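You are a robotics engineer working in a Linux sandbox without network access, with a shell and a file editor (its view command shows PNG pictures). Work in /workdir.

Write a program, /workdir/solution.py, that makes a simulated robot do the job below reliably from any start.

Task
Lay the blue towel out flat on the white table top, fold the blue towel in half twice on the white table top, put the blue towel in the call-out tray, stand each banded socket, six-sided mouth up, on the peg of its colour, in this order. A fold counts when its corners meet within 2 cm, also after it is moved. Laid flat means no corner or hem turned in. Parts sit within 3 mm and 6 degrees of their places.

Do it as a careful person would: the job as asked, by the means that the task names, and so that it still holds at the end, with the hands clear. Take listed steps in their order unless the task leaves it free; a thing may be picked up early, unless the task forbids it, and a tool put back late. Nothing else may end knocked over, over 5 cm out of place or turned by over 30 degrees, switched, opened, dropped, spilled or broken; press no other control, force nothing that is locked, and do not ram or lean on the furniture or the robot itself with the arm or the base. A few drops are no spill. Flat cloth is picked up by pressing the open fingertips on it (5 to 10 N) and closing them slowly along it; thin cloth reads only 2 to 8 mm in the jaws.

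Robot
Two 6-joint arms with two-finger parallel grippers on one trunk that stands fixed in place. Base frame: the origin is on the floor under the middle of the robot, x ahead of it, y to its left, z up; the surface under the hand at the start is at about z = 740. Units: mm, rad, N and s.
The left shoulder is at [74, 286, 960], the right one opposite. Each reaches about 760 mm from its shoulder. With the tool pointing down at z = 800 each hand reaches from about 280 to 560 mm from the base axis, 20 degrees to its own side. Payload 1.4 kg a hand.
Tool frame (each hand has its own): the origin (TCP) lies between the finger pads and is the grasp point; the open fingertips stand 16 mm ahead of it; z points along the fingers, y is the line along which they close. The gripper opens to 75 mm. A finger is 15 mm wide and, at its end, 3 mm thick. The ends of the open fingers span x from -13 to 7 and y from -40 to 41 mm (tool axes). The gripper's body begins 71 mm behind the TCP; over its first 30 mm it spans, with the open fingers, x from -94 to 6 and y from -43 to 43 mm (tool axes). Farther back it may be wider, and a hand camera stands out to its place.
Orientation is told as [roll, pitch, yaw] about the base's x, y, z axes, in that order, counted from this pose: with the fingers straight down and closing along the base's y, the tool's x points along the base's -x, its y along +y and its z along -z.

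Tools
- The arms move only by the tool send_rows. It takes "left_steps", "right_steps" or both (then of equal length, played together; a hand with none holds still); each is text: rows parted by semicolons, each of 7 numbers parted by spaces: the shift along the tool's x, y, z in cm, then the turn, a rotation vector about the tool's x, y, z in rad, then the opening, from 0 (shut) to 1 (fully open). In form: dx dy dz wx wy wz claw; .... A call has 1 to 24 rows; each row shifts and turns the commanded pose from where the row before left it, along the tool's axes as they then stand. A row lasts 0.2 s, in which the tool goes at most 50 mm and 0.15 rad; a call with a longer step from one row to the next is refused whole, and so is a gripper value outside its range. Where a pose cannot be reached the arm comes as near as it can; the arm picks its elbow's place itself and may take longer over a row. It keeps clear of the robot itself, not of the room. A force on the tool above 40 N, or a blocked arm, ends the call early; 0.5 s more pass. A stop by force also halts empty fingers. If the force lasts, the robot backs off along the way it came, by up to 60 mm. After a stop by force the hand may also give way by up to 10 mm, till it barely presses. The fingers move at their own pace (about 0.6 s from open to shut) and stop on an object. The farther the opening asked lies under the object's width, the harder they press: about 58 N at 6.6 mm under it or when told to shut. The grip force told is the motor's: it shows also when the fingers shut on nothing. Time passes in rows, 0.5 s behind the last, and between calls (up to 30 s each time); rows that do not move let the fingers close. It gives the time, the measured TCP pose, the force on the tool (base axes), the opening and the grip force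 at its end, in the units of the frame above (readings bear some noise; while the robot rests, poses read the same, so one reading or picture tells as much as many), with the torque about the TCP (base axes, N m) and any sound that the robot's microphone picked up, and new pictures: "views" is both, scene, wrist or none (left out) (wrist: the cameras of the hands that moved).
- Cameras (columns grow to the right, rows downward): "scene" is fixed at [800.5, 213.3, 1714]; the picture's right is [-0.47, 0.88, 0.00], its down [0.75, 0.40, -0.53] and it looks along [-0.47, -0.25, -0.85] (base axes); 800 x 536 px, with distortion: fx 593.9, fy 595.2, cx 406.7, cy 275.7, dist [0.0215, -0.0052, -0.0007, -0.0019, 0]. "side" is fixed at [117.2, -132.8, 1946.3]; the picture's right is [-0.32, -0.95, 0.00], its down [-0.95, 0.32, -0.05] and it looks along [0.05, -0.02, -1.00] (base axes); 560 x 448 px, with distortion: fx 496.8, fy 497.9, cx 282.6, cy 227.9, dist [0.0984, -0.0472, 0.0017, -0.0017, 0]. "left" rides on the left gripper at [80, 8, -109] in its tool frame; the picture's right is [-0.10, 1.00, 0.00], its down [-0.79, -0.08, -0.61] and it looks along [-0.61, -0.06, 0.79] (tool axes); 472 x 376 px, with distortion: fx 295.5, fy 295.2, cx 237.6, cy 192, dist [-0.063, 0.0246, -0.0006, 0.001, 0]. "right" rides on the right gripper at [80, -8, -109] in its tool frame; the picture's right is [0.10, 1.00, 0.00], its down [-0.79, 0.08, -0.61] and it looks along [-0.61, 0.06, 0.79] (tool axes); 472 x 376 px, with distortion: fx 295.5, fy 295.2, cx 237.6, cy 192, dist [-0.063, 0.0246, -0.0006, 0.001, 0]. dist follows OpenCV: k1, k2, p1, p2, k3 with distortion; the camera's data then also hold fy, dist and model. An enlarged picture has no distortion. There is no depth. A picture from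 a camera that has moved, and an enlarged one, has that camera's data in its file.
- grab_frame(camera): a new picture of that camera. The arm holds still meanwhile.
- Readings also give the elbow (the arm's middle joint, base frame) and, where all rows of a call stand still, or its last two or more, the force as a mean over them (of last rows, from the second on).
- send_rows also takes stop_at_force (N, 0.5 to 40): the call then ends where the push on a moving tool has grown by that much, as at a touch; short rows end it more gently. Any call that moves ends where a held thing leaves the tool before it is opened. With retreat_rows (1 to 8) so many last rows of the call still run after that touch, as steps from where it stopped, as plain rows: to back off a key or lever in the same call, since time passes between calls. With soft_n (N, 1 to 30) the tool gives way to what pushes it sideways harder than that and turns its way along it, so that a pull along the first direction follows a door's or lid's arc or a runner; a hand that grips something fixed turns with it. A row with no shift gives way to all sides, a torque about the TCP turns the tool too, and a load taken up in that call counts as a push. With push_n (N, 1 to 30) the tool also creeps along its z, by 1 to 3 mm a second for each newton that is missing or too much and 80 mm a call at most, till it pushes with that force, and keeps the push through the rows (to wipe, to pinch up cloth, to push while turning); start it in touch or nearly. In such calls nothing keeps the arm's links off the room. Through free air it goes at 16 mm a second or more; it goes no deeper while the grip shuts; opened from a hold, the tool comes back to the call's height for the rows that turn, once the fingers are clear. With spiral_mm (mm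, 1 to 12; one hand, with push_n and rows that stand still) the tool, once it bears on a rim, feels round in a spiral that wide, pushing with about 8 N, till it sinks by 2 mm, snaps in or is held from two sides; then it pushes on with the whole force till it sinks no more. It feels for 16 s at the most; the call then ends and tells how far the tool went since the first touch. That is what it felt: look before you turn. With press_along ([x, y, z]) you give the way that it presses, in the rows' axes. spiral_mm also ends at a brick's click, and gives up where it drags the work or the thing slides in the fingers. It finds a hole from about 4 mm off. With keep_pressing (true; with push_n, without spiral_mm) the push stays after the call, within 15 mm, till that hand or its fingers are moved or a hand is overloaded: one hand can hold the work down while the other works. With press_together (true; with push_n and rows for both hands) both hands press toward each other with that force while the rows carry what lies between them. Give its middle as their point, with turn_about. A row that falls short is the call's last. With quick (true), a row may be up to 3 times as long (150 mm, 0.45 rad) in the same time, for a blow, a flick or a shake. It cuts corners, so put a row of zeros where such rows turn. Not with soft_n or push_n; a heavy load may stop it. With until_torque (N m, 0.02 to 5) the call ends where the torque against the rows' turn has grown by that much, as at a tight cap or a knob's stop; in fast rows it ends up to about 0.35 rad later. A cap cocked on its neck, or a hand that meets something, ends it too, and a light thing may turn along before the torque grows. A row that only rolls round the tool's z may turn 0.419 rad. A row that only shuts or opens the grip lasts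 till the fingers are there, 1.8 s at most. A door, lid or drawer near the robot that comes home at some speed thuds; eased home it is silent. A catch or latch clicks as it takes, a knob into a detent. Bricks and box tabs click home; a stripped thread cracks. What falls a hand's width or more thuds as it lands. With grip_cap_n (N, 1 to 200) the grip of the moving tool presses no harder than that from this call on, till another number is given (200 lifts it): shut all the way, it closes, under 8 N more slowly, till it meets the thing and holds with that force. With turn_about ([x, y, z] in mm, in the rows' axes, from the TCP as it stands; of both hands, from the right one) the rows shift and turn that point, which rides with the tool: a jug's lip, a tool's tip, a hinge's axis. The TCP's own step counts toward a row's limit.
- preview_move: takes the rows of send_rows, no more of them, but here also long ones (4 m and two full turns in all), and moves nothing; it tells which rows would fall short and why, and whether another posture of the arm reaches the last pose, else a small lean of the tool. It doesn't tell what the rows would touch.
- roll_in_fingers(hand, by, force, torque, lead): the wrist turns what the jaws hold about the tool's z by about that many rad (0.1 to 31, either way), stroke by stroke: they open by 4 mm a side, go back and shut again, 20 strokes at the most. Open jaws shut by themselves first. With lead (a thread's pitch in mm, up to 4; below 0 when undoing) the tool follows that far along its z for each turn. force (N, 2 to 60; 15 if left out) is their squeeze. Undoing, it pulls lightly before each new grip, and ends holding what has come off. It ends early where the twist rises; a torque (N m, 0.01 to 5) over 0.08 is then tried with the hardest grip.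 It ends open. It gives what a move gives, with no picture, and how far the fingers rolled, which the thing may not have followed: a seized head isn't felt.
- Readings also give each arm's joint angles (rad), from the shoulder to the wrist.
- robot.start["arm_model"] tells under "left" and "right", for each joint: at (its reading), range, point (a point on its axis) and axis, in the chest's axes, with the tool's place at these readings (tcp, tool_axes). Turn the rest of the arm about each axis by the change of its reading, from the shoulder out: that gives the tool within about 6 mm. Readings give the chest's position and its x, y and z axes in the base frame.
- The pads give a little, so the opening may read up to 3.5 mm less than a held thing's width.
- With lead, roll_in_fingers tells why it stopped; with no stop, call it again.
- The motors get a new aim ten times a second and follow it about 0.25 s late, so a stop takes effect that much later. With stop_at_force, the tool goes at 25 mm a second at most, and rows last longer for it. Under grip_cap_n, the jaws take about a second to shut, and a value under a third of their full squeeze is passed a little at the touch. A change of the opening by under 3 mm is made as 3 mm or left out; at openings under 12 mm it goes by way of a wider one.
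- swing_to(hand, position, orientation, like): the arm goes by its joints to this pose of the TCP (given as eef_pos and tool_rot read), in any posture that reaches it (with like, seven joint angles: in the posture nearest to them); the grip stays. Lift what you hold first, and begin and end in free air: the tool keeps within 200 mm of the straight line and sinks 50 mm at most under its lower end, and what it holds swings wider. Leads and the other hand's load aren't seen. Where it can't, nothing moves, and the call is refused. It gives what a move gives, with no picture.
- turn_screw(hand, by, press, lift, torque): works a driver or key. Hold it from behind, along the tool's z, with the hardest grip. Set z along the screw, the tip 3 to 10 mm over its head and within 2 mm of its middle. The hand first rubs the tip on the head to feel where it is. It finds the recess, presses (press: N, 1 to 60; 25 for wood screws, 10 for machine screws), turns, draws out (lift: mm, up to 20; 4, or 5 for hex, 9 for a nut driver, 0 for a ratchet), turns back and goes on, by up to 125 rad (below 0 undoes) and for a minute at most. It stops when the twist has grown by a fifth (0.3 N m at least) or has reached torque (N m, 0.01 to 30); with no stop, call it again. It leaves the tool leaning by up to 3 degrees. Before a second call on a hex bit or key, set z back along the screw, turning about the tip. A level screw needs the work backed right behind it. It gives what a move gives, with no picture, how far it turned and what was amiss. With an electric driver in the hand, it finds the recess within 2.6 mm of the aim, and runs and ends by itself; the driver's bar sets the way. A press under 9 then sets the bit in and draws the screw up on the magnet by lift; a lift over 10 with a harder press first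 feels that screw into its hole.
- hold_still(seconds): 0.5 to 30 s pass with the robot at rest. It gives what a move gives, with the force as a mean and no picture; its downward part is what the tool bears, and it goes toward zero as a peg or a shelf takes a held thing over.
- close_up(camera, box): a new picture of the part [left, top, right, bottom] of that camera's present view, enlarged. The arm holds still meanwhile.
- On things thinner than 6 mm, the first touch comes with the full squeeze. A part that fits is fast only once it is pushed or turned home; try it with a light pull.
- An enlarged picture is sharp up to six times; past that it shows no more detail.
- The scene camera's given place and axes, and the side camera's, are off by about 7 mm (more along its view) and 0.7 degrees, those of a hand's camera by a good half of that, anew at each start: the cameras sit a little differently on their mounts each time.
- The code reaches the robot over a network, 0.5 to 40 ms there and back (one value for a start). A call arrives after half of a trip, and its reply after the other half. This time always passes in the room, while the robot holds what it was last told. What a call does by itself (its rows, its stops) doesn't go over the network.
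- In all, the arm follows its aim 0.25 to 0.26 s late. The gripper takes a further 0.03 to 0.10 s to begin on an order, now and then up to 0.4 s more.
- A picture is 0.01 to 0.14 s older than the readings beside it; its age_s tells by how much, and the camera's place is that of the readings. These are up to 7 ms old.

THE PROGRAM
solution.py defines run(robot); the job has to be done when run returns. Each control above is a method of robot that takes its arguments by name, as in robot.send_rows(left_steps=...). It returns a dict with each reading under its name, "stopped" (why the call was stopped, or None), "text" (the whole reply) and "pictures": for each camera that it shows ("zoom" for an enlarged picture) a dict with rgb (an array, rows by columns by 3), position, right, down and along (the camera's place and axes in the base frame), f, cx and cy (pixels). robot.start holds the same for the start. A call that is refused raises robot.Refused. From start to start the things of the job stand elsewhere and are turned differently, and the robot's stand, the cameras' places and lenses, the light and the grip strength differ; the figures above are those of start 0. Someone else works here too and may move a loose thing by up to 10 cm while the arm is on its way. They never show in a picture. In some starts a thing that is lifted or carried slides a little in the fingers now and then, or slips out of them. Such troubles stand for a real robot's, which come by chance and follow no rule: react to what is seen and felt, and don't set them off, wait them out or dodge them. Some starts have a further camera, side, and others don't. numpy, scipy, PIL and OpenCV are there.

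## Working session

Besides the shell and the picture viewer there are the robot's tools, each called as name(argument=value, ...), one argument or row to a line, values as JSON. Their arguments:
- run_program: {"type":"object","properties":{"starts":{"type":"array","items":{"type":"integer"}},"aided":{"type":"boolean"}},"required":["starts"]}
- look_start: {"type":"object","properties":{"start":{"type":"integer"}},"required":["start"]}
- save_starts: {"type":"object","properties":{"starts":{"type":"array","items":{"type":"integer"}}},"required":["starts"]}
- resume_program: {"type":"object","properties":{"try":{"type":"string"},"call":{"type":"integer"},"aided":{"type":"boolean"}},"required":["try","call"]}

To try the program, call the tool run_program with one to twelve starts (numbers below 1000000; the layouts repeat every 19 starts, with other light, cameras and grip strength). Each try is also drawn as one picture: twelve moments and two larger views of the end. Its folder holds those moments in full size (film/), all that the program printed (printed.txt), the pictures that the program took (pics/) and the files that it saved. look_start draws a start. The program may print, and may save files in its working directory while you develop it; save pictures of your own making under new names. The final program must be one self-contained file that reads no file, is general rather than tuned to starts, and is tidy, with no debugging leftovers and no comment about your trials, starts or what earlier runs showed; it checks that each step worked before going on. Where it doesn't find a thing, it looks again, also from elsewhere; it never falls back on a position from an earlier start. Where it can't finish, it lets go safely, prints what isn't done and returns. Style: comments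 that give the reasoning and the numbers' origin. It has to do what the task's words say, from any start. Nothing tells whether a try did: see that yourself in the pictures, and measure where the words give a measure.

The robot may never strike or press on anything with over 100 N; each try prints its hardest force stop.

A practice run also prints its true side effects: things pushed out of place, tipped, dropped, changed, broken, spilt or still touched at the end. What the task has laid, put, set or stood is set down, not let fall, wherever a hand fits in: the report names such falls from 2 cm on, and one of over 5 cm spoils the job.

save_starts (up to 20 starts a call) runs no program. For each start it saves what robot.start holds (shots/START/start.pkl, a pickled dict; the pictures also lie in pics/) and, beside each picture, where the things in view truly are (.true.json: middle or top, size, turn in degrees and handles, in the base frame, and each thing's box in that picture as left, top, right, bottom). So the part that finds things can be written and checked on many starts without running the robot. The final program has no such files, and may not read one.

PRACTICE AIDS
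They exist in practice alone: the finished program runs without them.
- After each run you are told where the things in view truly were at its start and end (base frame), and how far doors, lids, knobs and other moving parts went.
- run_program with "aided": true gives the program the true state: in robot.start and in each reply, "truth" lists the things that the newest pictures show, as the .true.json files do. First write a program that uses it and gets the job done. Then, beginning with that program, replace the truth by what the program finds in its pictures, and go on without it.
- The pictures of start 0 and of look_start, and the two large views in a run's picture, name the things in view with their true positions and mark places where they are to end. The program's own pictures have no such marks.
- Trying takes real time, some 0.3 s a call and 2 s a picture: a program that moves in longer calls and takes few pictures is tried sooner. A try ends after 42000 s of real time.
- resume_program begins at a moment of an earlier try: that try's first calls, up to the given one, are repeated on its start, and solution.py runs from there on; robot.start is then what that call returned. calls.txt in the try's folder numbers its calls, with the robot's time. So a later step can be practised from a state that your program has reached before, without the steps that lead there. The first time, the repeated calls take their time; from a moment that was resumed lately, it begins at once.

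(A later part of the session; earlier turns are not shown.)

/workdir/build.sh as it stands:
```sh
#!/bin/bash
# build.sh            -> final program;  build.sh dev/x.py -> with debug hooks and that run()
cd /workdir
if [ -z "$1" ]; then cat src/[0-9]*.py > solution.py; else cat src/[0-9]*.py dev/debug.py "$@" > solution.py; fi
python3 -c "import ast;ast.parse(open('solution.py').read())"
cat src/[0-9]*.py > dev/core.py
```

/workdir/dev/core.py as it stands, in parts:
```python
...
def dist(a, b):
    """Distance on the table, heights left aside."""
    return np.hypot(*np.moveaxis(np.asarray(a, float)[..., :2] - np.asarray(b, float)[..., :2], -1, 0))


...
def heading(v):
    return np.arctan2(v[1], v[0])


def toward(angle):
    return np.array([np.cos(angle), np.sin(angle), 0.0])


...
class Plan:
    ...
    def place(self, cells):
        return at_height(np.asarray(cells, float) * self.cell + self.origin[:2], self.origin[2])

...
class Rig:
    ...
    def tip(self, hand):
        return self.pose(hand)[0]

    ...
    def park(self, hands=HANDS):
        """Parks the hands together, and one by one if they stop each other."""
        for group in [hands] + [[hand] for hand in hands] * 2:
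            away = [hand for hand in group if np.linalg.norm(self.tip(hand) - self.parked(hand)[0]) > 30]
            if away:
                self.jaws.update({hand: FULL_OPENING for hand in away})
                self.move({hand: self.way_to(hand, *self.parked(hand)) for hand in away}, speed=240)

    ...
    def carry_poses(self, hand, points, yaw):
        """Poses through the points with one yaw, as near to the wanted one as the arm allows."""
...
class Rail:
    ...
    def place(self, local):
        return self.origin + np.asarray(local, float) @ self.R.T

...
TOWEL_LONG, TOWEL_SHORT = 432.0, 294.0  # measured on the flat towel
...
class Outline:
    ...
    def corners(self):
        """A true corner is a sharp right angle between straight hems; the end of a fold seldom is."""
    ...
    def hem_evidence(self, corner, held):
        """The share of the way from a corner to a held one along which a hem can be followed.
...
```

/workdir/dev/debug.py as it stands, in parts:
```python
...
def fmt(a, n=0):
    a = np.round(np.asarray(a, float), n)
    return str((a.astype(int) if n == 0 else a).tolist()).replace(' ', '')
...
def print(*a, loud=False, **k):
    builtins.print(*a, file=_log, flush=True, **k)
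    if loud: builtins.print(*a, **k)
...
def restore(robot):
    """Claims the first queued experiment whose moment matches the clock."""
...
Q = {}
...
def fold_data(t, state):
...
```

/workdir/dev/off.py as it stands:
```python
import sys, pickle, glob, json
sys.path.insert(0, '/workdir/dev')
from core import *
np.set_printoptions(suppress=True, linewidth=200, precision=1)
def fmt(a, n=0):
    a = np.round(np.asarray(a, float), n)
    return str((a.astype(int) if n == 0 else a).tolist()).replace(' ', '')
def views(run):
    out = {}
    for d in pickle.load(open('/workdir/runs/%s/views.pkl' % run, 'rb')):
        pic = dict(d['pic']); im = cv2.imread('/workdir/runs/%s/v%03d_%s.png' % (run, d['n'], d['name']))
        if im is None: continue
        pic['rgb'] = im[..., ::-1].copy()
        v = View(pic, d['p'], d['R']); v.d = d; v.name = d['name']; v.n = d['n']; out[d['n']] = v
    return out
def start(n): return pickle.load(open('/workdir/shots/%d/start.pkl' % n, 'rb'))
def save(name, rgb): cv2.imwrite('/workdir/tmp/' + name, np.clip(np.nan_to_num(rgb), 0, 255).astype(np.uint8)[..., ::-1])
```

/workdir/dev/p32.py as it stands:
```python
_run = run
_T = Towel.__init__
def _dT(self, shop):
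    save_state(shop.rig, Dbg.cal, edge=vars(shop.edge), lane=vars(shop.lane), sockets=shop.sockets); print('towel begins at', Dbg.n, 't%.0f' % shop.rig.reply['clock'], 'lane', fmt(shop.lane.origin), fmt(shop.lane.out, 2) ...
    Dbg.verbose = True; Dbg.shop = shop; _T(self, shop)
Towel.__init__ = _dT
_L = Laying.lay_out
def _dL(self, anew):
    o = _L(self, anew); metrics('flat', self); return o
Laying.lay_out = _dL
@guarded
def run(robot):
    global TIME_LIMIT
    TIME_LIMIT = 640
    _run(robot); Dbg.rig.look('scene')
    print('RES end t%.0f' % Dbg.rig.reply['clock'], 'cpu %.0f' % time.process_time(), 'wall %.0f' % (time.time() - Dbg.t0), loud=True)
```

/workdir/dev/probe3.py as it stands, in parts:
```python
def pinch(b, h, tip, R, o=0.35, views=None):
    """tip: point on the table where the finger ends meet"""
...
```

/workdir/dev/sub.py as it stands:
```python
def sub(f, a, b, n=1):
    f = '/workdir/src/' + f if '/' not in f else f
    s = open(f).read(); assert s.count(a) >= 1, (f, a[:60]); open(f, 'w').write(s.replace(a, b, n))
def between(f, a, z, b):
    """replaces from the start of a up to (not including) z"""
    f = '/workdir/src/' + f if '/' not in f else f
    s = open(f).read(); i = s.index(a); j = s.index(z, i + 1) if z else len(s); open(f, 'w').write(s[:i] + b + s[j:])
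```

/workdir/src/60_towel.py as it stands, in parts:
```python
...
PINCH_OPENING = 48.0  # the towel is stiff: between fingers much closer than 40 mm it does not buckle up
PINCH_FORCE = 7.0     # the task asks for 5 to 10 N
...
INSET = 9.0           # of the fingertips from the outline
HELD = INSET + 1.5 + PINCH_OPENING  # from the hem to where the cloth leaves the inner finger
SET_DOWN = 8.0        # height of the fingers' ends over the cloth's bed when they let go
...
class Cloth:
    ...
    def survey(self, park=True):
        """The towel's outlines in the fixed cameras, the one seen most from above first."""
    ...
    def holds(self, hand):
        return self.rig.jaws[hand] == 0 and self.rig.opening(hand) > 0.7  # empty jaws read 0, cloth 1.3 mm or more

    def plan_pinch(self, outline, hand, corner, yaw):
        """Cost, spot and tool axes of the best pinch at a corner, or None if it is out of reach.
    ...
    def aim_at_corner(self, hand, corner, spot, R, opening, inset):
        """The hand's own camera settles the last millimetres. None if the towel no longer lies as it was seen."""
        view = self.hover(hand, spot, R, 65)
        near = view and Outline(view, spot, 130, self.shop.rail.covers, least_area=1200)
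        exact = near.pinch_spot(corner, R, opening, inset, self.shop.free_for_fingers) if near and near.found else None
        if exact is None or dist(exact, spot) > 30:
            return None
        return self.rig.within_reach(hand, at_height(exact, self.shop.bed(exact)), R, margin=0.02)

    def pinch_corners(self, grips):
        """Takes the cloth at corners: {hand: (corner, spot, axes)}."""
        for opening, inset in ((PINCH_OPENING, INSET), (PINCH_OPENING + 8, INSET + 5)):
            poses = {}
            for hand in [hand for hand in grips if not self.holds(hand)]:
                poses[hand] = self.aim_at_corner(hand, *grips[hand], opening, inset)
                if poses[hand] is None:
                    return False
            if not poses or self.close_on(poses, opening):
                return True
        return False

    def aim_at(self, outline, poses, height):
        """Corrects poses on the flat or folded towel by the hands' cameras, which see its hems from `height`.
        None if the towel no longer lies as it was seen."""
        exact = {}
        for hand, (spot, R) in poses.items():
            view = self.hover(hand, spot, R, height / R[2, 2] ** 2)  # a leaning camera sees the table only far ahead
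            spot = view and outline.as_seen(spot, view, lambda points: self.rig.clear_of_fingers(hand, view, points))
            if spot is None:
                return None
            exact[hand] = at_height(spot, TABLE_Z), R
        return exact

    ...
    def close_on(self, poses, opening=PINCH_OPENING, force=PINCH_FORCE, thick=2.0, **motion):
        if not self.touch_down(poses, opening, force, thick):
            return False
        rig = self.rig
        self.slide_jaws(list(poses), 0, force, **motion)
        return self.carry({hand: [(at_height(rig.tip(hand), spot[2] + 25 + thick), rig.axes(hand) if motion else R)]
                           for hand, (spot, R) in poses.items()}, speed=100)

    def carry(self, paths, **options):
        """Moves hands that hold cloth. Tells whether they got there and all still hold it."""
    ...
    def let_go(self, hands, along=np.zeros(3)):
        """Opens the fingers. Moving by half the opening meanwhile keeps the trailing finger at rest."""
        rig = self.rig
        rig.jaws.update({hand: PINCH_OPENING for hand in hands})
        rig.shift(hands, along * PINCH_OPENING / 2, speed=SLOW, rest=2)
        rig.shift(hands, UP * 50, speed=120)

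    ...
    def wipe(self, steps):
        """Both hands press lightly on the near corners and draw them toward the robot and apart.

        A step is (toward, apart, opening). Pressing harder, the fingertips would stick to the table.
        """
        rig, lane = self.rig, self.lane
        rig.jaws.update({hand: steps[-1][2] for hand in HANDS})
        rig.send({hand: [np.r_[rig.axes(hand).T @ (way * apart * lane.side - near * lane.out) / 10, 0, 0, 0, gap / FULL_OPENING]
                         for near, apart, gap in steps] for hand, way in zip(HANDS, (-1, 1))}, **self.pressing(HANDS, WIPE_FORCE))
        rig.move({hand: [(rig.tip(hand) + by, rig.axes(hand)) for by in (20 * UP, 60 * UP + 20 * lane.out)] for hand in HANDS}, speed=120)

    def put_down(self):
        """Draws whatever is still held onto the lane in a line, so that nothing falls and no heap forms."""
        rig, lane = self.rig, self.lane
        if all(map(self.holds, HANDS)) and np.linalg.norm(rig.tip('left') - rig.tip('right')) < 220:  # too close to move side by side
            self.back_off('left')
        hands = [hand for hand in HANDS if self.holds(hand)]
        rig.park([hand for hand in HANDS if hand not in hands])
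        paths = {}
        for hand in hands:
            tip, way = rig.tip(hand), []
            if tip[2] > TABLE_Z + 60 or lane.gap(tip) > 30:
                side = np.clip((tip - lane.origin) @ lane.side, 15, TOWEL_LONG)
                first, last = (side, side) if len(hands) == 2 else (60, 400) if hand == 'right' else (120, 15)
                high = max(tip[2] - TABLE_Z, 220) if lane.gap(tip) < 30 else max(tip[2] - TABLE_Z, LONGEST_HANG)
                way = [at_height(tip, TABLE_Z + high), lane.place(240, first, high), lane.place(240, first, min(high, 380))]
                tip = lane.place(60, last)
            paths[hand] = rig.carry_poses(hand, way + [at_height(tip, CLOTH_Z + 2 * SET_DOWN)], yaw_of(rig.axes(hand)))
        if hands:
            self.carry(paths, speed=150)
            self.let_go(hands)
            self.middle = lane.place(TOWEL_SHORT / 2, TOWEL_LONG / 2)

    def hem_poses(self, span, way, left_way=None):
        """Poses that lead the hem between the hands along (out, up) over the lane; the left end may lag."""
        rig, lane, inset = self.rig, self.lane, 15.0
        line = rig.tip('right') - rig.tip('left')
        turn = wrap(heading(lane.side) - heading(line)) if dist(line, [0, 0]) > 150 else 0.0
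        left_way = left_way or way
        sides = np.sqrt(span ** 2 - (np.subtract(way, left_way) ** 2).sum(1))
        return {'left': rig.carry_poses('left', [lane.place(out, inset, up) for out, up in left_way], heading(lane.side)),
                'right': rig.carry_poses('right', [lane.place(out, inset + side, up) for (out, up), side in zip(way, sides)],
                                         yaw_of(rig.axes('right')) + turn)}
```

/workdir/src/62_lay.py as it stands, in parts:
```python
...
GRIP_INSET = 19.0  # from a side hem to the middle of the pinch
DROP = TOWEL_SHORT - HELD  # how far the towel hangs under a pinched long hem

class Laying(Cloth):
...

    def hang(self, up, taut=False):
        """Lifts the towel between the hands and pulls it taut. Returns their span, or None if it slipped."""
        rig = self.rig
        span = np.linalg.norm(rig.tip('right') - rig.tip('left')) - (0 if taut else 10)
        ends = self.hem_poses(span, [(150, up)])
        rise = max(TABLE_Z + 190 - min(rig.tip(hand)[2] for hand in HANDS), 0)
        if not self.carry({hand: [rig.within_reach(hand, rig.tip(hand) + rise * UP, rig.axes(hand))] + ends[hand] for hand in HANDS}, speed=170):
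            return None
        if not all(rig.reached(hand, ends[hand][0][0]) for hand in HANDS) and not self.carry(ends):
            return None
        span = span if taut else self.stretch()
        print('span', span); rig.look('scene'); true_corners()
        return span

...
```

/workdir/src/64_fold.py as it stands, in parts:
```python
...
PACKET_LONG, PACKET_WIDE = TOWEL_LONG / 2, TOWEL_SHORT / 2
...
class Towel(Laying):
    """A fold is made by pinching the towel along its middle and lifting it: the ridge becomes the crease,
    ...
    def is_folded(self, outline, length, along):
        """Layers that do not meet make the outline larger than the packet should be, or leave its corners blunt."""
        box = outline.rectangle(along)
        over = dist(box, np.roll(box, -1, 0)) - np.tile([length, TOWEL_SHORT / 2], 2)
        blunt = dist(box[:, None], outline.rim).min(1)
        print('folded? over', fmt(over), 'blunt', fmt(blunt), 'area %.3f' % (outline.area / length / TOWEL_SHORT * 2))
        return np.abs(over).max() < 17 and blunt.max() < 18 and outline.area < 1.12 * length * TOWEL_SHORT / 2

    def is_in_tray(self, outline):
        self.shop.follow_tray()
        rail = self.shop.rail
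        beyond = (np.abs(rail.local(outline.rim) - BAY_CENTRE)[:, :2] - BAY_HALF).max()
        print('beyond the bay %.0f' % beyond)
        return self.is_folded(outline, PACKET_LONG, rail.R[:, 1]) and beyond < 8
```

```bash
cd /workdir && cat src/50_outline.py
```

```text
# ----------------------------------------------------------------------------------------------
# The towel's outline on the table
# ----------------------------------------------------------------------------------------------

TOWEL_LONG, TOWEL_SHORT = 432.0, 294.0  # measured on the flat towel
TOWEL_DIAGONAL = np.hypot(TOWEL_LONG, TOWEL_SHORT)
TOWEL_AREA = TOWEL_LONG * TOWEL_SHORT
CLOTH_Z = TABLE_Z + 2.0


def balanced(view, blur):
    """The picture's logarithm, without the colour cast that its grey parts show."""
    light = np.log(cv2.GaussianBlur(view.rgb.astype(np.float32), (0, 0), blur) + 6)
    cast = light - light[..., 2:]
    grey = (np.abs(cast) < [0.35, 0.2, 1]).all(-1) & (light[..., 1] > np.log(50))
    return light - np.median(cast[grey], 0) if grey.any() else light


def blueness(view):
    """About 0.5 on the towel, 0.25 in its sheen and 0 on the table."""
    r, g, b = np.moveaxis(balanced(view, 0.7), -1, 0)
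    return np.minimum(0.55 * (b - r), 1.2 * (b - g))


class Corner:
    """A point that juts out of the outline. `trust` tells how much it looks like a true corner."""

    def __init__(self, point, sides, trust):
        self.point, self.sides, self.trust = point, sides, trust


class Outline:
    """The blue patch nearest to a place, as one view shows it on the table."""

    def __init__(self, view, near, half, tray, least_area=8000.0):
        self.view = view
        self.plan = Plan(at_height(near, CLOTH_Z), half, 1.0)
        points = self.plan.points()
        values = view.sample(points, blueness(view))
        blue = cv2.morphologyEx(np.uint8((np.nan_to_num(values) > 0.17) & ~tray(points)), cv2.MORPH_OPEN, np.ones((3, 3), np.uint8))
        patches = [c[:, 0] for c in cv2.findContours(blue, cv2.RETR_EXTERNAL, cv2.CHAIN_APPROX_NONE)[0]
                   if cv2.contourArea(c) > least_area]
        self.found = bool(patches)
        if not self.found:
            return
        patch = min(patches, key=lambda c: dist(self.plan.place(c), near).min())
        self.mask = cv2.fillPoly(np.zeros_like(blue), [patch], 1)
        self.depths = cv2.distanceTransform(np.pad(self.mask, 1), cv2.DIST_L2, 5)[1:-1, 1:-1]
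        self.area = float(self.mask.sum())
        rim = self.plan.place(patch)
        length = np.r_[0, np.cumsum(dist(rim, np.roll(rim, -1, 0)))]
        closed = np.vstack([rim, rim[:1]])
        self.rim = np.stack([np.interp(np.arange(0, length[-1], 1.05), length, c) for c in closed.T], 1)  # about 1 mm apart
        self.middle = self.plan.place(np.argwhere(self.mask).mean(0)[::-1])

    def depth(self, points):
        """How far inside the outline the points lie."""
        cells = self.plan.cells(points)
        return ndimage.map_coordinates(self.depths, [cells[..., 1], cells[..., 0]], order=1)

    def extreme(self, direction):
        return self.rim[(self.rim @ direction).argmax()]

    def corners(self):
        """A true corner is a sharp right angle between straight hems; the end of a fold seldom is."""
        rim = ndimage.gaussian_filter1d(self.rim, 1.0, axis=0, mode='wrap')
        before, after = np.roll(rim, 22, 0) - rim, np.roll(rim, -22, 0) - rim
        angle = np.arccos(np.clip((before * after).sum(1) / np.linalg.norm(before, axis=1) / np.linalg.norm(after, axis=1), -1, 1))
        tips = np.flatnonzero((angle == ndimage.minimum_filter1d(angle, 35, mode='wrap')) & (angle < 2.5)
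                              & (self.depth(rim + (before + after) / 3) > 0.5))
        corners = []
        for tip in tips:
            lines = [rim[(tip + way * np.arange(5, 36)) % len(rim)] for way in (-1, 1)]
            sides = [unit(line[-8:].mean(0) - line[:8].mean(0)) for line in lines]
            bow = sum(np.cross(line - line.mean(0), side)[:, 2].std() for line, side in zip(lines, sides))
            along = np.linalg.lstsq(np.stack([sides[0], -sides[1]], 1), lines[1].mean(0) - lines[0].mean(0), rcond=None)[0]
            apex = lines[0].mean(0) + along[0] * sides[0]
            blunt = dist(apex, self.rim).min()
            skew = np.degrees(np.arcsin(np.clip(sides[0] @ sides[1], -1, 1)))
            trust = 1 / (1 + (skew / 14) ** 2 + (bow / 1.5) ** 2 + (blunt / 4) ** 2)
            corners.append(Corner(apex if blunt < 4 else rim[tip], sides, trust))
        return corners

    def hem_evidence(self, corner, held):
        """The share of the way from a corner to a held one along which a hem can be followed.

        A hem shows as the outline, or as a thin dark line where it lies on cloth; under cloth it does not show.
        """
        way = unit(at_height(held - corner, 0))
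        along, across = np.arange(0, dist(held, corner) - 110), np.arange(-60.0, 61)  # the grip crumples the rest
        points = corner + along[:, None, None] * way + across[:, None] * np.cross(UP, way)
        light = np.log(10 + np.nan_to_num(self.view.sample(points))[..., 2])
        line = ndimage.gaussian_filter(light, (2.5, 1.5), order=(0, 2))
        depth = self.depth(points)
        grain = np.median(np.abs(line[depth > 5])) + 1e-6 if (depth > 5).any() else 1.0
        shown = np.where(depth > 5, np.clip(line / grain / 3 - 0.7, 0, 1), depth > 0)
        best = np.where(np.abs(across) < 8, 0.0, -np.inf)
        for row in shown[:len(shown) // 4 * 4].reshape(-1, 4, len(across)).mean(1):  # the path may veer by 2 mm in 4
            best = row + ndimage.grey_dilation(best, structure=-0.12 * np.abs(np.arange(-2, 3)))
        return best.max() / (len(along) // 4)

    def rectangle(self, along):
        """Where the hems of a four-sided outline meet. The first side runs nearest to `along`, and the
        third corner lies to the left of it."""
        box = at_height(cv2.boxPoints(cv2.minAreaRect(self.rim[:, :2].astype(np.float32))), CLOTH_Z)
        if np.cross(box[1] - box[0], box[2] - box[1])[2] < 0:
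            box = box[::-1]
        box = np.roll(box, -np.argmax([unit(b - a) @ along for a, b in zip(box, np.roll(box, -1, 0))]), 0)
        corners = []
        for k, corner in enumerate(box):
            ways = unit(box[k - 1] - corner), unit(box[(k + 1) % 4] - corner)
            u, v = ((self.rim - corner) @ way for way in ways)
            hems = u[(v > 20) & (v < 75) & (u < v)], v[(u > 20) & (u < 75) & (v < u)]
            corners.append(corner + sum(way * (np.median(hem) if len(hem) else 0) for way, hem in zip(ways, hems)))
        return np.array(corners)

    def pinch_spot(self, near, R, opening, inset, free):
        """The spot nearest to a point where both fingertips stand `inset` inside the cloth, or None."""
        spots = Plan(at_height(near, CLOTH_Z), 100, 2.0).points().reshape(-1, 3)
        half = R[:, 1] * (opening + 3) / 2  # a fingertip is 3 mm thick and 15 wide
        wide = np.cross(R[:, 1], UP) * 7.5
        spots = spots[np.minimum.reduce([self.depth(spots + k * half + j * wide) for k in (-1, 0, 1) for j in (-1, 1)]) >= inset]
        behind = -R[:, 2] * 35 / -R[2, 2]  # where the fingers pass the height of a socket
        spots = spots[np.all([free(spots + k * half + j * behind) for k in (-1, 1) for j in (0, 1)], 0)]
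        return spots[dist(spots, near).argmin()] if len(spots) else None

    def as_seen(self, spot, view, clear):
        """Where a hand's camera shows a spot of this outline, or None if the towel has been moved."""
        rim = ndimage.gaussian_filter1d(self.rim, 3.0, axis=0, mode='wrap')
        normals = np.cross(np.roll(rim, -4, 0) - np.roll(rim, 4, 0), UP)[::4]
        rim, normals = rim[::4], normals / np.linalg.norm(normals, axis=1, keepdims=True)
        normals *= np.sign(np.mean(self.depth(rim - 4 * normals) - self.depth(rim + 4 * normals)))
        across = np.arange(-20, 20.1, 0.5)
        lines = rim[:, None] + normals[:, None] * across[:, None]
        shown = clear(lines).all(1) & (dist(rim, view.p) < 2 * (view.p[2] - CLOTH_Z))  # flatter sights are too unsure
        if shown.sum() < 20:
            return None
        rim, normals = rim[shown], normals[shown]
        profiles = np.nan_to_num(view.sample(lines[shown], blueness(view)))
        offset, fall = peak_of(-ndimage.gaussian_filter1d(profiles, 2.0, order=1, axis=1), across)
        found, nadir = rim + normals * offset[:, None], at_height(view.p, CLOTH_Z)
        spread = np.array([8.0, 8.0, 0.02, 0.025])  # shift, turn, and scale from an error in the camera's height

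        def misfit(x):
            placed = spot + (rim - spot) @ rot([0, 0, x[2]]).T + [x[0], x[1], 0]
            return np.r_[((nadir + (placed - nadir) * (1 + x[3]) - found) * normals).sum(1) * (fall > 0.01) / 2, x / spread]

        fit = least_squares(misfit, np.zeros(4), loss='soft_l1', x_scale=spread)
        agree = (np.abs(fit.fun[:-4]) < 2) & (fall > 0.01)
        print('as_seen', fmt(fit.x, 3), len(agree), '%.2f' % agree.mean())
        return spot + [fit.x[0], fit.x[1], 0] if agree.mean() > 0.6 else None


def lowest_point(views, held, clear_of_fingers):
    """The lowest point of the cloth that hangs from `held`, carved from a hand camera's views, or None.

    A single view gives no depth; the cloth is then taken to hang straight under the hand.
    """
    cell = 3.0
    points = Plan(at_height(held, 0), 135, cell).points() + np.arange(held[2] - 545, held[2] - 110, cell)[:, None, None, None] * UP
    cloth, seen = np.ones(points.shape[:-1], bool), 0
    for view in views:
        # The tip is often pale with sheen. So is a window, but not in the same place from all sides.
        blue = view.sample(points, cv2.dilate(np.float32(blueness(view) > 0.11), np.ones((5, 5), np.uint8)))
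        clear = clear_of_fingers(view, points)
        cloth &= ~clear | (blue > 0.5)
        seen = seen + clear
    if len(views) == 1:
        cloth &= np.abs((points - held) @ unit(at_height(held - views[0].p, 0))) < 6
    parts, count = ndimage.label(cloth & (seen >= min(len(views), 3)), np.ones((3, 3, 3)))
    if not count:
        return None
    sizes = np.bincount(parts.ravel())
    towel = points[(parts > 0) & (sizes[parts] > 0.1 * sizes[1:].max())]
    bottom = towel[:, 2].min()
    tip = towel[towel[:, 2].argmin()]
    return at_height(towel[(towel[:, 2] < bottom + 20) & (dist(towel, tip) < 25)].mean(0), bottom + cell)
```

```bash
cd /workdir && sed -n 219,258p runs/065_start1/log.txt | cut -c1-170; ls runs/065_start1/v24* runs/065_start1/v25* 
```

```text
survey at 247 2
     towel [[385,-379,741],[319,-360,741],[307,-368,741],[353,-415,741]] 0.3 top 802.0 apart ['48', '79']
flat? short by [215,134,211,109] area 0.300 blunt [16,19,6,3]
  #248 t458 r11 r [351,-410,808] F[-1,0,1] o74.5 g0 
  #251 t460 r1 r [337,-414,785] F[0,1,1] o47.5 g0 
  #252 t461 r3 r [338,-415,752] F[3,-2,-1] o47.5 g0 
  #253 t462 r1 r [339,-414,747] F[0,0,2] o47.5 g0 
  #254 t464 r8 r [339,-413,743] F[-2,0,9] o47.5 g0 
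  #255 t467 r10 r [333,-415,742] F[0,-2,10] o0.0 g40 
  #256 t468 r2 r [339,-414,763] F[4,-2,-2] o0.0 g40 
  #257 t470 r7 r [350,-409,807] F[0,-1,1] o75.1 g0 
  #260 t472 r1 r [342,-406,784] F[0,0,1] o55.9 g0 
  #261 t473 r3 r [343,-405,754] F[0,0,2] o55.9 g0 
  #262 t474 r1 r [343,-406,747] F[0,0,1] o55.9 g0 
  #263 t476 r8 r [342,-405,743] F[-1,0,9] o55.9 g0 
  #264 t479 r12 r [336,-408,743] F[0,-1,10] o0.0 g40 
  #265 t480 r2 r [340,-407,762] F[4,-1,-2] o0.0 g40 
LAY outward False
  #266 t482 r11 r [54,-559,950] F[0,5,-2] o75.1 g0 
survey at 268 2
     towel [[405,-349,743],[340,-333,741],[327,-341,741],[368,-389,741]] 0.3 top 803.0 apart ['54', '78']
flat? short by [220,131,211,110] area 0.302 blunt [13,17,7,2]
  #269 t488 r24 r [307,-431,886] F[-5,1,-1] o75.1 g0 
  #270 t491 r9 r [367,-363,809] F[-1,0,2] o75.1 g0 
  #273 t493 r1 r [357,-378,786] F[3,0,0] o48.1 g0 
  #274 t494 r3 r [356,-376,752] F[-2,0,2] o48.1 g0 
  #275 t494 r1 r [357,-375,747] F[-3,0,0] o48.1 g0 
  #276 t497 r8 r [356,-378,742] F[1,2,10] o48.1 g0 
  #277 t500 r11 r [352,-382,742] F[-1,1,10] o0.0 g39 
  #278 t501 r2 r [357,-377,763] F[3,0,-2] o0.0 g39 
  #279 t503 r8 r [367,-365,806] F[-1,0,1] o75.1 g0 
  #282 t505 r2 r [366,-387,784] F[-1,1,2] o55.9 g0 
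  #283 t506 r3 r [368,-387,755] F[0,0,2] o55.9 g0 
  #284 t507 r1 r [367,-386,747] F[0,1,3] o55.9 g0 
  #285 t509 r8 r [366,-389,743] F[3,3,9] o55.9 g0 
  #286 t514 r12 r [364,-394,743] F[-2,2,12] o0.0 g39 
  #287 t515 r2 r [365,-387,763] F[1,1,-3] o0.0 g39 
LAY outward False
  #288 t520 r24 r [170,-542,910] F[-1,2,0] o74.2 g0 
  #289 t523 r11 r [53,-560,949] F[0,4,-2] o74.2 g0 
runs/065_start1/v242_scene.png
runs/065_start1/v243_side.png
runs/065_start1/v244_scene.png
runs/065_start1/v245_side.png
runs/065_start1/v246_scene.png
runs/065_start1/v247_side.png
runs/065_start1/v250_right.png
runs/065_start1/v259_right.png
```

```bash
cd /workdir/dev && cat lay2.py && python3 lay2.py 065 2>&1 | cut -c1-260 | head -60
```

```text
"""which true corners the hands hold at each span"""
import sys, glob, re, numpy as np
for d in sorted(glob.glob('/workdir/runs/%s_start*' % sys.argv[1]), key=lambda d: int(d.split('start')[1])):
    L = open(d + '/log.txt').read().split('\n'); tip = {}; out = []; n = 0
    for i, l in enumerate(L):
        m = re.match(r'  #(\d+) ', l)
        if m:
            n = m.group(1)
            for h, p in re.findall(r'([lr]) (\[[-\d,]+\]) F', l): tip[h] = np.array(eval(p))
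        if l.startswith('span') and 'towel' in L[i + 1]:
            c = np.array(eval(L[i + 1].split()[1])); s = ''
            for h in 'lr':
                D = np.linalg.norm(c - tip[h], axis=1); s += '%s%d:%.0f ' % (h, D.argmin(), D.min())
            out.append('#%s %s%s' % (n, s, l.split()[1][:3]))
        if l.startswith('LAY'): out.append('|' if l.split()[2] not in ('None', 'False') else 'X|')
    print(d.split('start')[1] + ':', ' '.join(out))
0: #114 l0:23 r2:39 417 #139 l0:19 r3:21 385 | #173 l1:28 r2:32 378 | X|
1: #117 l0:17 r2:22 434 #142 l0:14 r3:15 386 | #168 l1:24 r2:18 400 | X| X| X| X| X|
2: X| #173 l2:56 r1:65 369 X| #215 l3:50 r1:62 384 X| #273 l1:71 r3:20 373 X| X| #341 l2:41 r0:23 447 #360 l2:42 r1:13 388 |
3: #100 l2:51 r0:149 294 X| #142 l0:45 r2:24 410 #167 l0:45 r2:21 436 | #233 l2:49 r1:33 306 X| #275 l0:33 r2:60 427 #300 l0:33 r2:39 434 | #347 l2:35 r1:28 318 X|
4: #109 l0:41 r2:60 385 X| #152 l2:36 r0:39 440 #178 l2:33 r1:85 384 | #216 l0:31 r2:39 422 #235 l0:26 r3:47 352 | #271 l1:21 r2:23 382 | #297 l1:23 r2:22 395 | #346 l0:41 r2:76 417 #372 l0:41 r2:77 429 |
5: #102 l2:28 r0:111 360 #120 l2:24 r1:23 382 | #146 l3:37 r0:26 386 | #240 l0:31 r2:24 430 #259 l0:29 r3:29 367 | #285 l1:79 r2:23 309 | #311 l0:14 r3:21 388 | #338 l0:33 r3:24 386 |
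7: #95 l2:48 r0:174 351 #114 l2:47 r1:21 372 | #140 l3:27 r0:25 394 | #272 l3:15 r1:181 252 X| #332 l0:18 r2:33 456 #357 l0:16 r3:25 385 |
10: #132 l2:31 r0:74 347 #152 l2:32 r1:27 365 | #187 l3:55 r0:21 348 | #211 l2:39 r1:23 388 |
11: #96 l0:28 r2:29 388 #115 l0:28 r3:51 343 | #139 l1:31 r2:23 387 | #165 l1:30 r2:25 384 | #191 l0:25 r3:13 396 | X| #354 l2:29 r0:25 453 X|
12: #83 l0:17 r2:67 443 #107 l0:17 r2:138 350 | #156 l0:31 r2:94 305 X| #187 l0:36 r2:100 335 | #224 l0:59 r2:42 381 X| #271 l1:34 r3:66 403 #290 l1:33 r2:14 385 | #314 l0:33 r3:38 378 |
16: #97 l0:20 r2:90 404 #122 l0:17 r3:8 399 | #146 l1:27 r2:26 399 | #238 l3:30 r1:33 421 #257 l3:27 r0:28 389 | #310 l2:23 r0:46 420 #330 l2:13 r1:23 380 | #356 l3:20 r0:16 399 |
17: #99 l0:39 r3:28 381 #119 l0:41 r2:25 418 | #159 l3:49 r1:46 453 #183 l3:32 r1:44 439 | X| #306 l2:13 r0:40 288 X| #360 l0:33 r2:29 423 #385 l0:29 r3:23 374 |
```

```bash
cd /workdir && cat dev/sub.py dev/q.py && cat > /tmp/e1.py <<'EOF'
import sys; sys.path.insert(0, '/workdir/dev')
from sub import *
f = '/workdir/src/62_lay.py'
between(f, "        rig, lane = self.rig, self.lane\n        span = self.hang(DROP + 100)", "    def hang(self", '''        rig, lane = self.rig, self.lane
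        span = self.hang(DROP + 100)
        for _ in range(3):
            # Under a diagonal the side corners hang 170 to 250 mm deep.
            if not (span and self.carry(self.hem_poses(span, [(lane.depth, 290), (lane.depth, 255), (lane.depth - 150, 170), (60, 30), (40, 20)]), speed=130)):
                return None
            self.middle = lane.place(TOWEL_SHORT / 2, span / 2)
            outline, corner = self.free_hem_end(rig.tip('right'), 0.8)
            if corner is None and span > LONGEST_HEM_SPAN:
                if not (self.carry(self.hem_poses(span, [(60, 200), (15, 290)]), speed=170)
                        and self.carry(self.hem_poses(span, [(15, 255), (170, 165), (300, 30), (320, 20)],
                                                      [(15, 255), (110, 190), (150, 110), (150, 100)]), speed=130)):
                    return None
                released = rig.tip('right')
                self.let_go(['right'])
                rig.park(['right'])
                outline, corner = self.free_hem_end(released, 0.5)
            else:
                self.let_go(['right'])
            grip = corner is not None and self.plan_pinch(outline, 'right', corner, heading(corner - rig.tip('left')))
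            if not (grip and self.pinch_corners({'right': (corner, *grip[1:])})):
                break
            span = self.hang(DROP + 130)
            if not span or span < LONGEST_HEM_SPAN:
                return span
        else:
            return None
        # The kept corner is a true one. Hung from that next time, the towel comes down by a diagonal.
        if self.carry({'left': rig.carry_poses('left', [lane.place(70, 0, 2 * SET_DOWN)], heading(lane.side))}, speed=100):
            self.known_corner = rig.tip('left')
            self.let_go(['left'])
        return None

    def free_hem_end(self, other, evidence):
        """An outline and a corner in it, away from the `other` one, from which a long hem runs uncovered to the left hand."""
        held = self.rig.tip('left')
        outlines = self.survey(park=False)
        choices = [(outline.hem_evidence(corner.point, held), corner.trust, outline, corner.point)
                   for outline in outlines for corner in outline.corners()
                   if 0.75 < np.linalg.norm(corner.point - held) / TOWEL_LONG < 1.03 and dist(corner.point, other) > 150]
        print('hem ends', ' '.join('%s %.2f %.2f' % (fmt(c[3]), c[0], c[1]) for c in choices))
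        choices = [choice for choice in choices if choice[0] > evidence]
        return max(choices, key=lambda choice: choice[0] + choice[1] / 2)[2:] if choices else (None, None)

''')
sub(f, "DROP = TOWEL_SHORT - HELD", "LONGEST_HEM_SPAN = TOWEL_LONG - 2 * 14  # hands that stand farther apart hold a diagonal\nDROP = TOWEL_SHORT - HELD")
f = '/workdir/src/60_towel.py'
sub(f, "        if exact is None or dist(exact, spot) > 30:", "        if exact is None or dist(exact, spot) > max(30, 0.65 * opening):")
between(f, '        """Takes the cloth at corners', "    def aim_at(self", '''        """Takes the cloth at corners: {hand: (corner, spot, axes)}. Where layers lie on each other, it takes a wider and firmer pinch."""
        for opening, inset, force in ((PINCH_OPENING, INSET, PINCH_FORCE), (56.0, 14.0, 10.0), (72.0, 12.0, 15.0)):
            poses = {}
            for hand in [hand for hand in grips if not self.holds(hand)]:
                poses[hand] = self.aim_at_corner(hand, *grips[hand], opening, inset)
                if poses[hand] is None:
                    return False
            if not poses or self.close_on(poses, opening, force):
                return True
        return False

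''')
EOF
python3 /tmp/e1.py && grep -n "out_of_time" src/*.py && cat > dev/p36.py <<'EOF'
# from a resumed moment: carry on with the job from state Q['done']
@guarded
def run(robot):
    rig, shop, q = restore(robot)
    t = Towel(shop); t.middle = shop.lane.place(100, TOWEL_LONG / 2)
    steps = t.fold_lengthwise, t.fold_across, t.put_in_tray
    if 'facing' in q: t.facing = toward(q['facing'])
    outline = t.survey()[0]
    for done in range(q['done'], q.get('last', 3)):
        made = steps[done](outline)
        t.put_down(); outline = t.survey()[0]
        print('STEP', done, made, loud=True); fold_data(t, done + made)
        ok = [lambda: t.is_folded(outline, TOWEL_LONG, shop.lane.side), lambda: t.is_folded(outline, PACKET_LONG, t.facing), lambda: t.is_in_tray(outline)][done]()
        print('ok', ok, loud=True)
        if not made: break
EOF
./build.sh dev/p36.py && cd dev && python3 q.py 065_start7 175 "done=1"
```

```text
def sub(f, a, b, n=1):
    f = '/workdir/src/' + f if '/' not in f else f
    s = open(f).read(); assert s.count(a) >= 1, (f, a[:60]); open(f, 'w').write(s.replace(a, b, n))
def between(f, a, z, b):
    """replaces from the start of a up to (not including) z"""
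    f = '/workdir/src/' + f if '/' not in f else f
    s = open(f).read(); i = s.index(a); j = s.index(z, i + 1) if z else len(s); open(f, 'w').write(s[:i] + b + s[j:])
"""q.py RUN CALL "k=v,..." ... : queue experiments"""
import sys, pickle, time
for i, a in enumerate(sys.argv[3:] or ['']):
    pickle.dump(dict(run=sys.argv[1], call=int(sys.argv[2]), **eval('dict(%s)' % a)), open('/workdir/tmp/queue/%.3f_%d.pkl' % (time.time(), i), 'wb'))
src/62_lay.py:30:        while not self.shop.out_of_time():
src/74_handle.py:198:            if k not in self.places or done() or self.shop.out_of_time():
src/74_handle.py:220:            if not waiting or self.shop.out_of_time():
src/80_job.py:33:    def out_of_time(self):
```

resume_program(
  try="065_start7",
  call=175,
  aided=true,
)

```text
start 7: the program ran to its end; ended at 468 s after 69 calls; force stops 0; side effects: none; picture: runs/077_start7/film.png
truly, at the start (base frame, mm): blue towel middle [397.0, -260.0, 768.0], its own corners [[517.0, -193.0, 741.0], [432.0, -250.0, 741.0], [251.0, -316.0, 741.0], [350.0, -186.0, 741.0]], 20% lying open; white table top top [304.0, -474.0, 740.0], turned 45.0 degrees; call-out tray top [678.0, -70.0, 744.0], turned -135.0 degrees; red banded socket middle [430.0, 8.0, 755.0], turned -157.0 degrees; blue banded socket middle [424.0, -40.0, 755.0], turned -175.0 degrees; green banded socket middle [297.0, -60.0, 755.0], turned 97.0 degrees; yellow banded socket middle [515.0, 65.0, 755.0], turned 95.0 degrees; purple banded socket middle [566.0, 163.0, 755.0], turned -68.0 degrees; orange banded socket middle [576.0, 218.0, 755.0], turned 37.0 degrees; white banded socket middle [487.0, 116.0, 755.0], turned -174.0 degrees; black banded socket middle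 [262.0, -85.0, 755.0], turned -33.0 degrees; pink banded socket middle [656.0, 210.0, 755.0], turned -67.0 degrees
truly, at the end (base frame, mm): blue towel middle [669.0, -98.0, 749.0], its own corners [[543.0, -109.0, 745.0], [554.0, -101.0, 745.0], [543.0, -108.0, 748.0], [545.0, -112.0, 747.0]], 25% lying open; white table top top [304.0, -474.0, 740.0], turned 45.0 degrees; call-out tray top [678.0, -70.0, 744.0], turned -135.0 degrees; red banded socket middle [430.0, 8.0, 755.0], turned -157.0 degrees; blue banded socket middle [424.0, -40.0, 755.0], turned -175.0 degrees; green banded socket middle [297.0, -60.0, 755.0], turned 97.0 degrees; yellow banded socket middle [515.0, 65.0, 755.0], turned 95.0 degrees; purple banded socket middle [566.0, 163.0, 755.0], turned -68.0 degrees; orange banded socket middle [576.0, 218.0, 755.0], turned 37.0 degrees; white banded socket middle [487.0, 116.0, 755.0], turned -174.0 degrees; black banded socket middle [262.0, -85.0, 755.0], turned -33.0 degrees; pink banded socket middle [656.0, 210.0, 755.0], turned -67.0 degrees; folded orange t-shirt middle [-190.0, -785.0, 769.0], turned -134.0 degrees; folded orange t-shirt middle [-174.0, -793.0, 749.0], turned -136.0 degrees
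EXP {'run': '065_start7', 'call': 175, 'done': 1}
STEP 1 True
RES state2 t416 #210 open 0.26 d01 18 d23 11 d03 5 d12 15 d02 6 d13 21
ok True
STEP 2 True
RES state3 t456 #236 open 0.25 d01 14 d23 5 d03 4 d12 13 d02 3 d13 14
ok True
```

```bash
cd /workdir && grep -v "^  #" runs/077_start7/log.txt | cut -c1-170; grep "^  #" runs/077_start7/log.txt | sed -n 5,9p | cut -c1-120; sed -i 's/TIME_LIMIT = 640/TIME_LIMIT = 1350/' dev/p32.py && ./build.sh dev/p32.py && cd dev && timeout 500 python3 mock.py 1 2>&1 | tail -5
```

```text
EXP {'run': '065_start7', 'call': 175, 'done': 1}
survey at 177 2
     towel [[329,-618,741],[335,-612,743],[379,-178,742],[378,-183,741]] 0.52 top 757.0 apart ['9', '443']
packet 2.54 [309,-332,742] 0.50
hanging 68 [297,-251,1060] -1.60
as_seen [0.978,-7.771,0.009,0.002] 119 0.99
SNAP pinched 187     towel [[330,-590,742],[346,-564,743],[386,-205,742],[385,-209,741]] 0.45 top 800.0 apart ['31', '389']
SNAP hung 190     towel [[313,-199,866],[319,-199,886],[295,-185,867],[299,-205,861]] 0.08 top 1082.0 apart ['21', '34']
SNAP clamped 197     towel [[302,-201,865],[303,-202,884],[297,-189,866],[298,-205,861]] 0.06 top 1082.0 apart ['13', '24']
SNAP laid 200     towel [[320,-333,787],[337,-323,786],[318,-324,789],[319,-339,786]] 0.23 top 792.0 apart ['9', '24']
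survey at 210 2
     towel [[298,-252,741],[316,-250,741],[301,-247,743],[296,-257,741]] 0.26 top 765.0 apart ['6', '21']
STEP 1 True
RES state2 t416 #210 open 0.26 d01 18 d23 11 d03 5 d12 15 d02 6 d13 21
fold data till 216
folded? over [2,-3,2,1] blunt [4,7,2,5] area 1.011
ok True
tray scene 0.97 0.73 [0.3,0.2,0.5] -0.001
tray side 0.94 0.72 [-0.2,-0.1,-0.3] -0.001
as_seen [0.451,-2.957,-0.006,0.049] 68 1.00
into tray right 0.78 1.70 [0.22,0.16,0.2,0.4,0.73,0.78]
SNAP scooped 228     towel [[286,-243,741],[304,-240,741],[289,-237,744],[284,-247,742]] 0.23 top 785.0 apart ['7', '21']
SNAP dragged 231     towel [[546,-107,745],[558,-99,745],[546,-104,749],[549,-110,747]] 0.22 top 815.0 apart ['5', '14']
survey at 236 2
     towel [[546,-108,745],[557,-100,745],[546,-107,748],[548,-111,747]] 0.25 top 774.0 apart ['4', '14']
STEP 2 True
RES state3 t456 #236 open 0.25 d01 14 d23 5 d03 4 d12 13 d02 3 d13 14
fold data till 242
tray scene 0.97 0.73 [0.3,0.2,0.5] -0.001
tray side 0.94 0.72 [-0.2,-0.1,-0.3] -0.001
beyond the bay -2
folded? over [2,-3,-1,6] blunt [4,4,4,4] area 1.022
ok True
  #184 t360 r8 r [333,-403,743] F[2,2,18] o56.0 g0 
  #185 t363 r12 r [330,-403,743] F[1,0,16] o2.9 g54 
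  #186 t364 r2 r [333,-403,760] F[2,-1,-2] o2.9 g54 
  #188 t367 r12 r [332,-403,1000] F[2,-1,-1] o2.9 g54 
  #189 t371 r15 r [299,-251,1060] F[2,0,0] o2.9 g54 
                                ~^^
  File "/workdir/dev/core.py", line 1416, in take_long_hem
    outline, corner = self.free_hem_end(rig.tip('right'), 0.8)
                      ~~~~~~~~~~~~~~~~~^^^^^^^^^^^^^^^^^^^^^^^
TypeError: fhe() takes 1 positional argument but 2 were given
```

```bash
cd /workdir/dev && sed -i 's/def fhe(\([a-z]*\))/def fhe(other, \1)/' mock.py && grep -n "fhe" mock.py | head -3; timeout 550 python3 mock.py 1 2>&1 | tail -3 | cut -c1-200
```

```text
68:    def fhe(other, e):
70:    t.free_hem_end = fhe
1 wipe 24 | thwise 34 | across 58 | n_tray 26 ['packet 3.10 [319,-299,742] 0.70', 'into tray right 0.43 1.95 [0.3,0.3,0.26,0.26,0.39,0.43]'] 
     ["fold_across:rig.shift('right', 60 * UP) gap 100 room 0.01 r[516,-195,825]"] 17s
```

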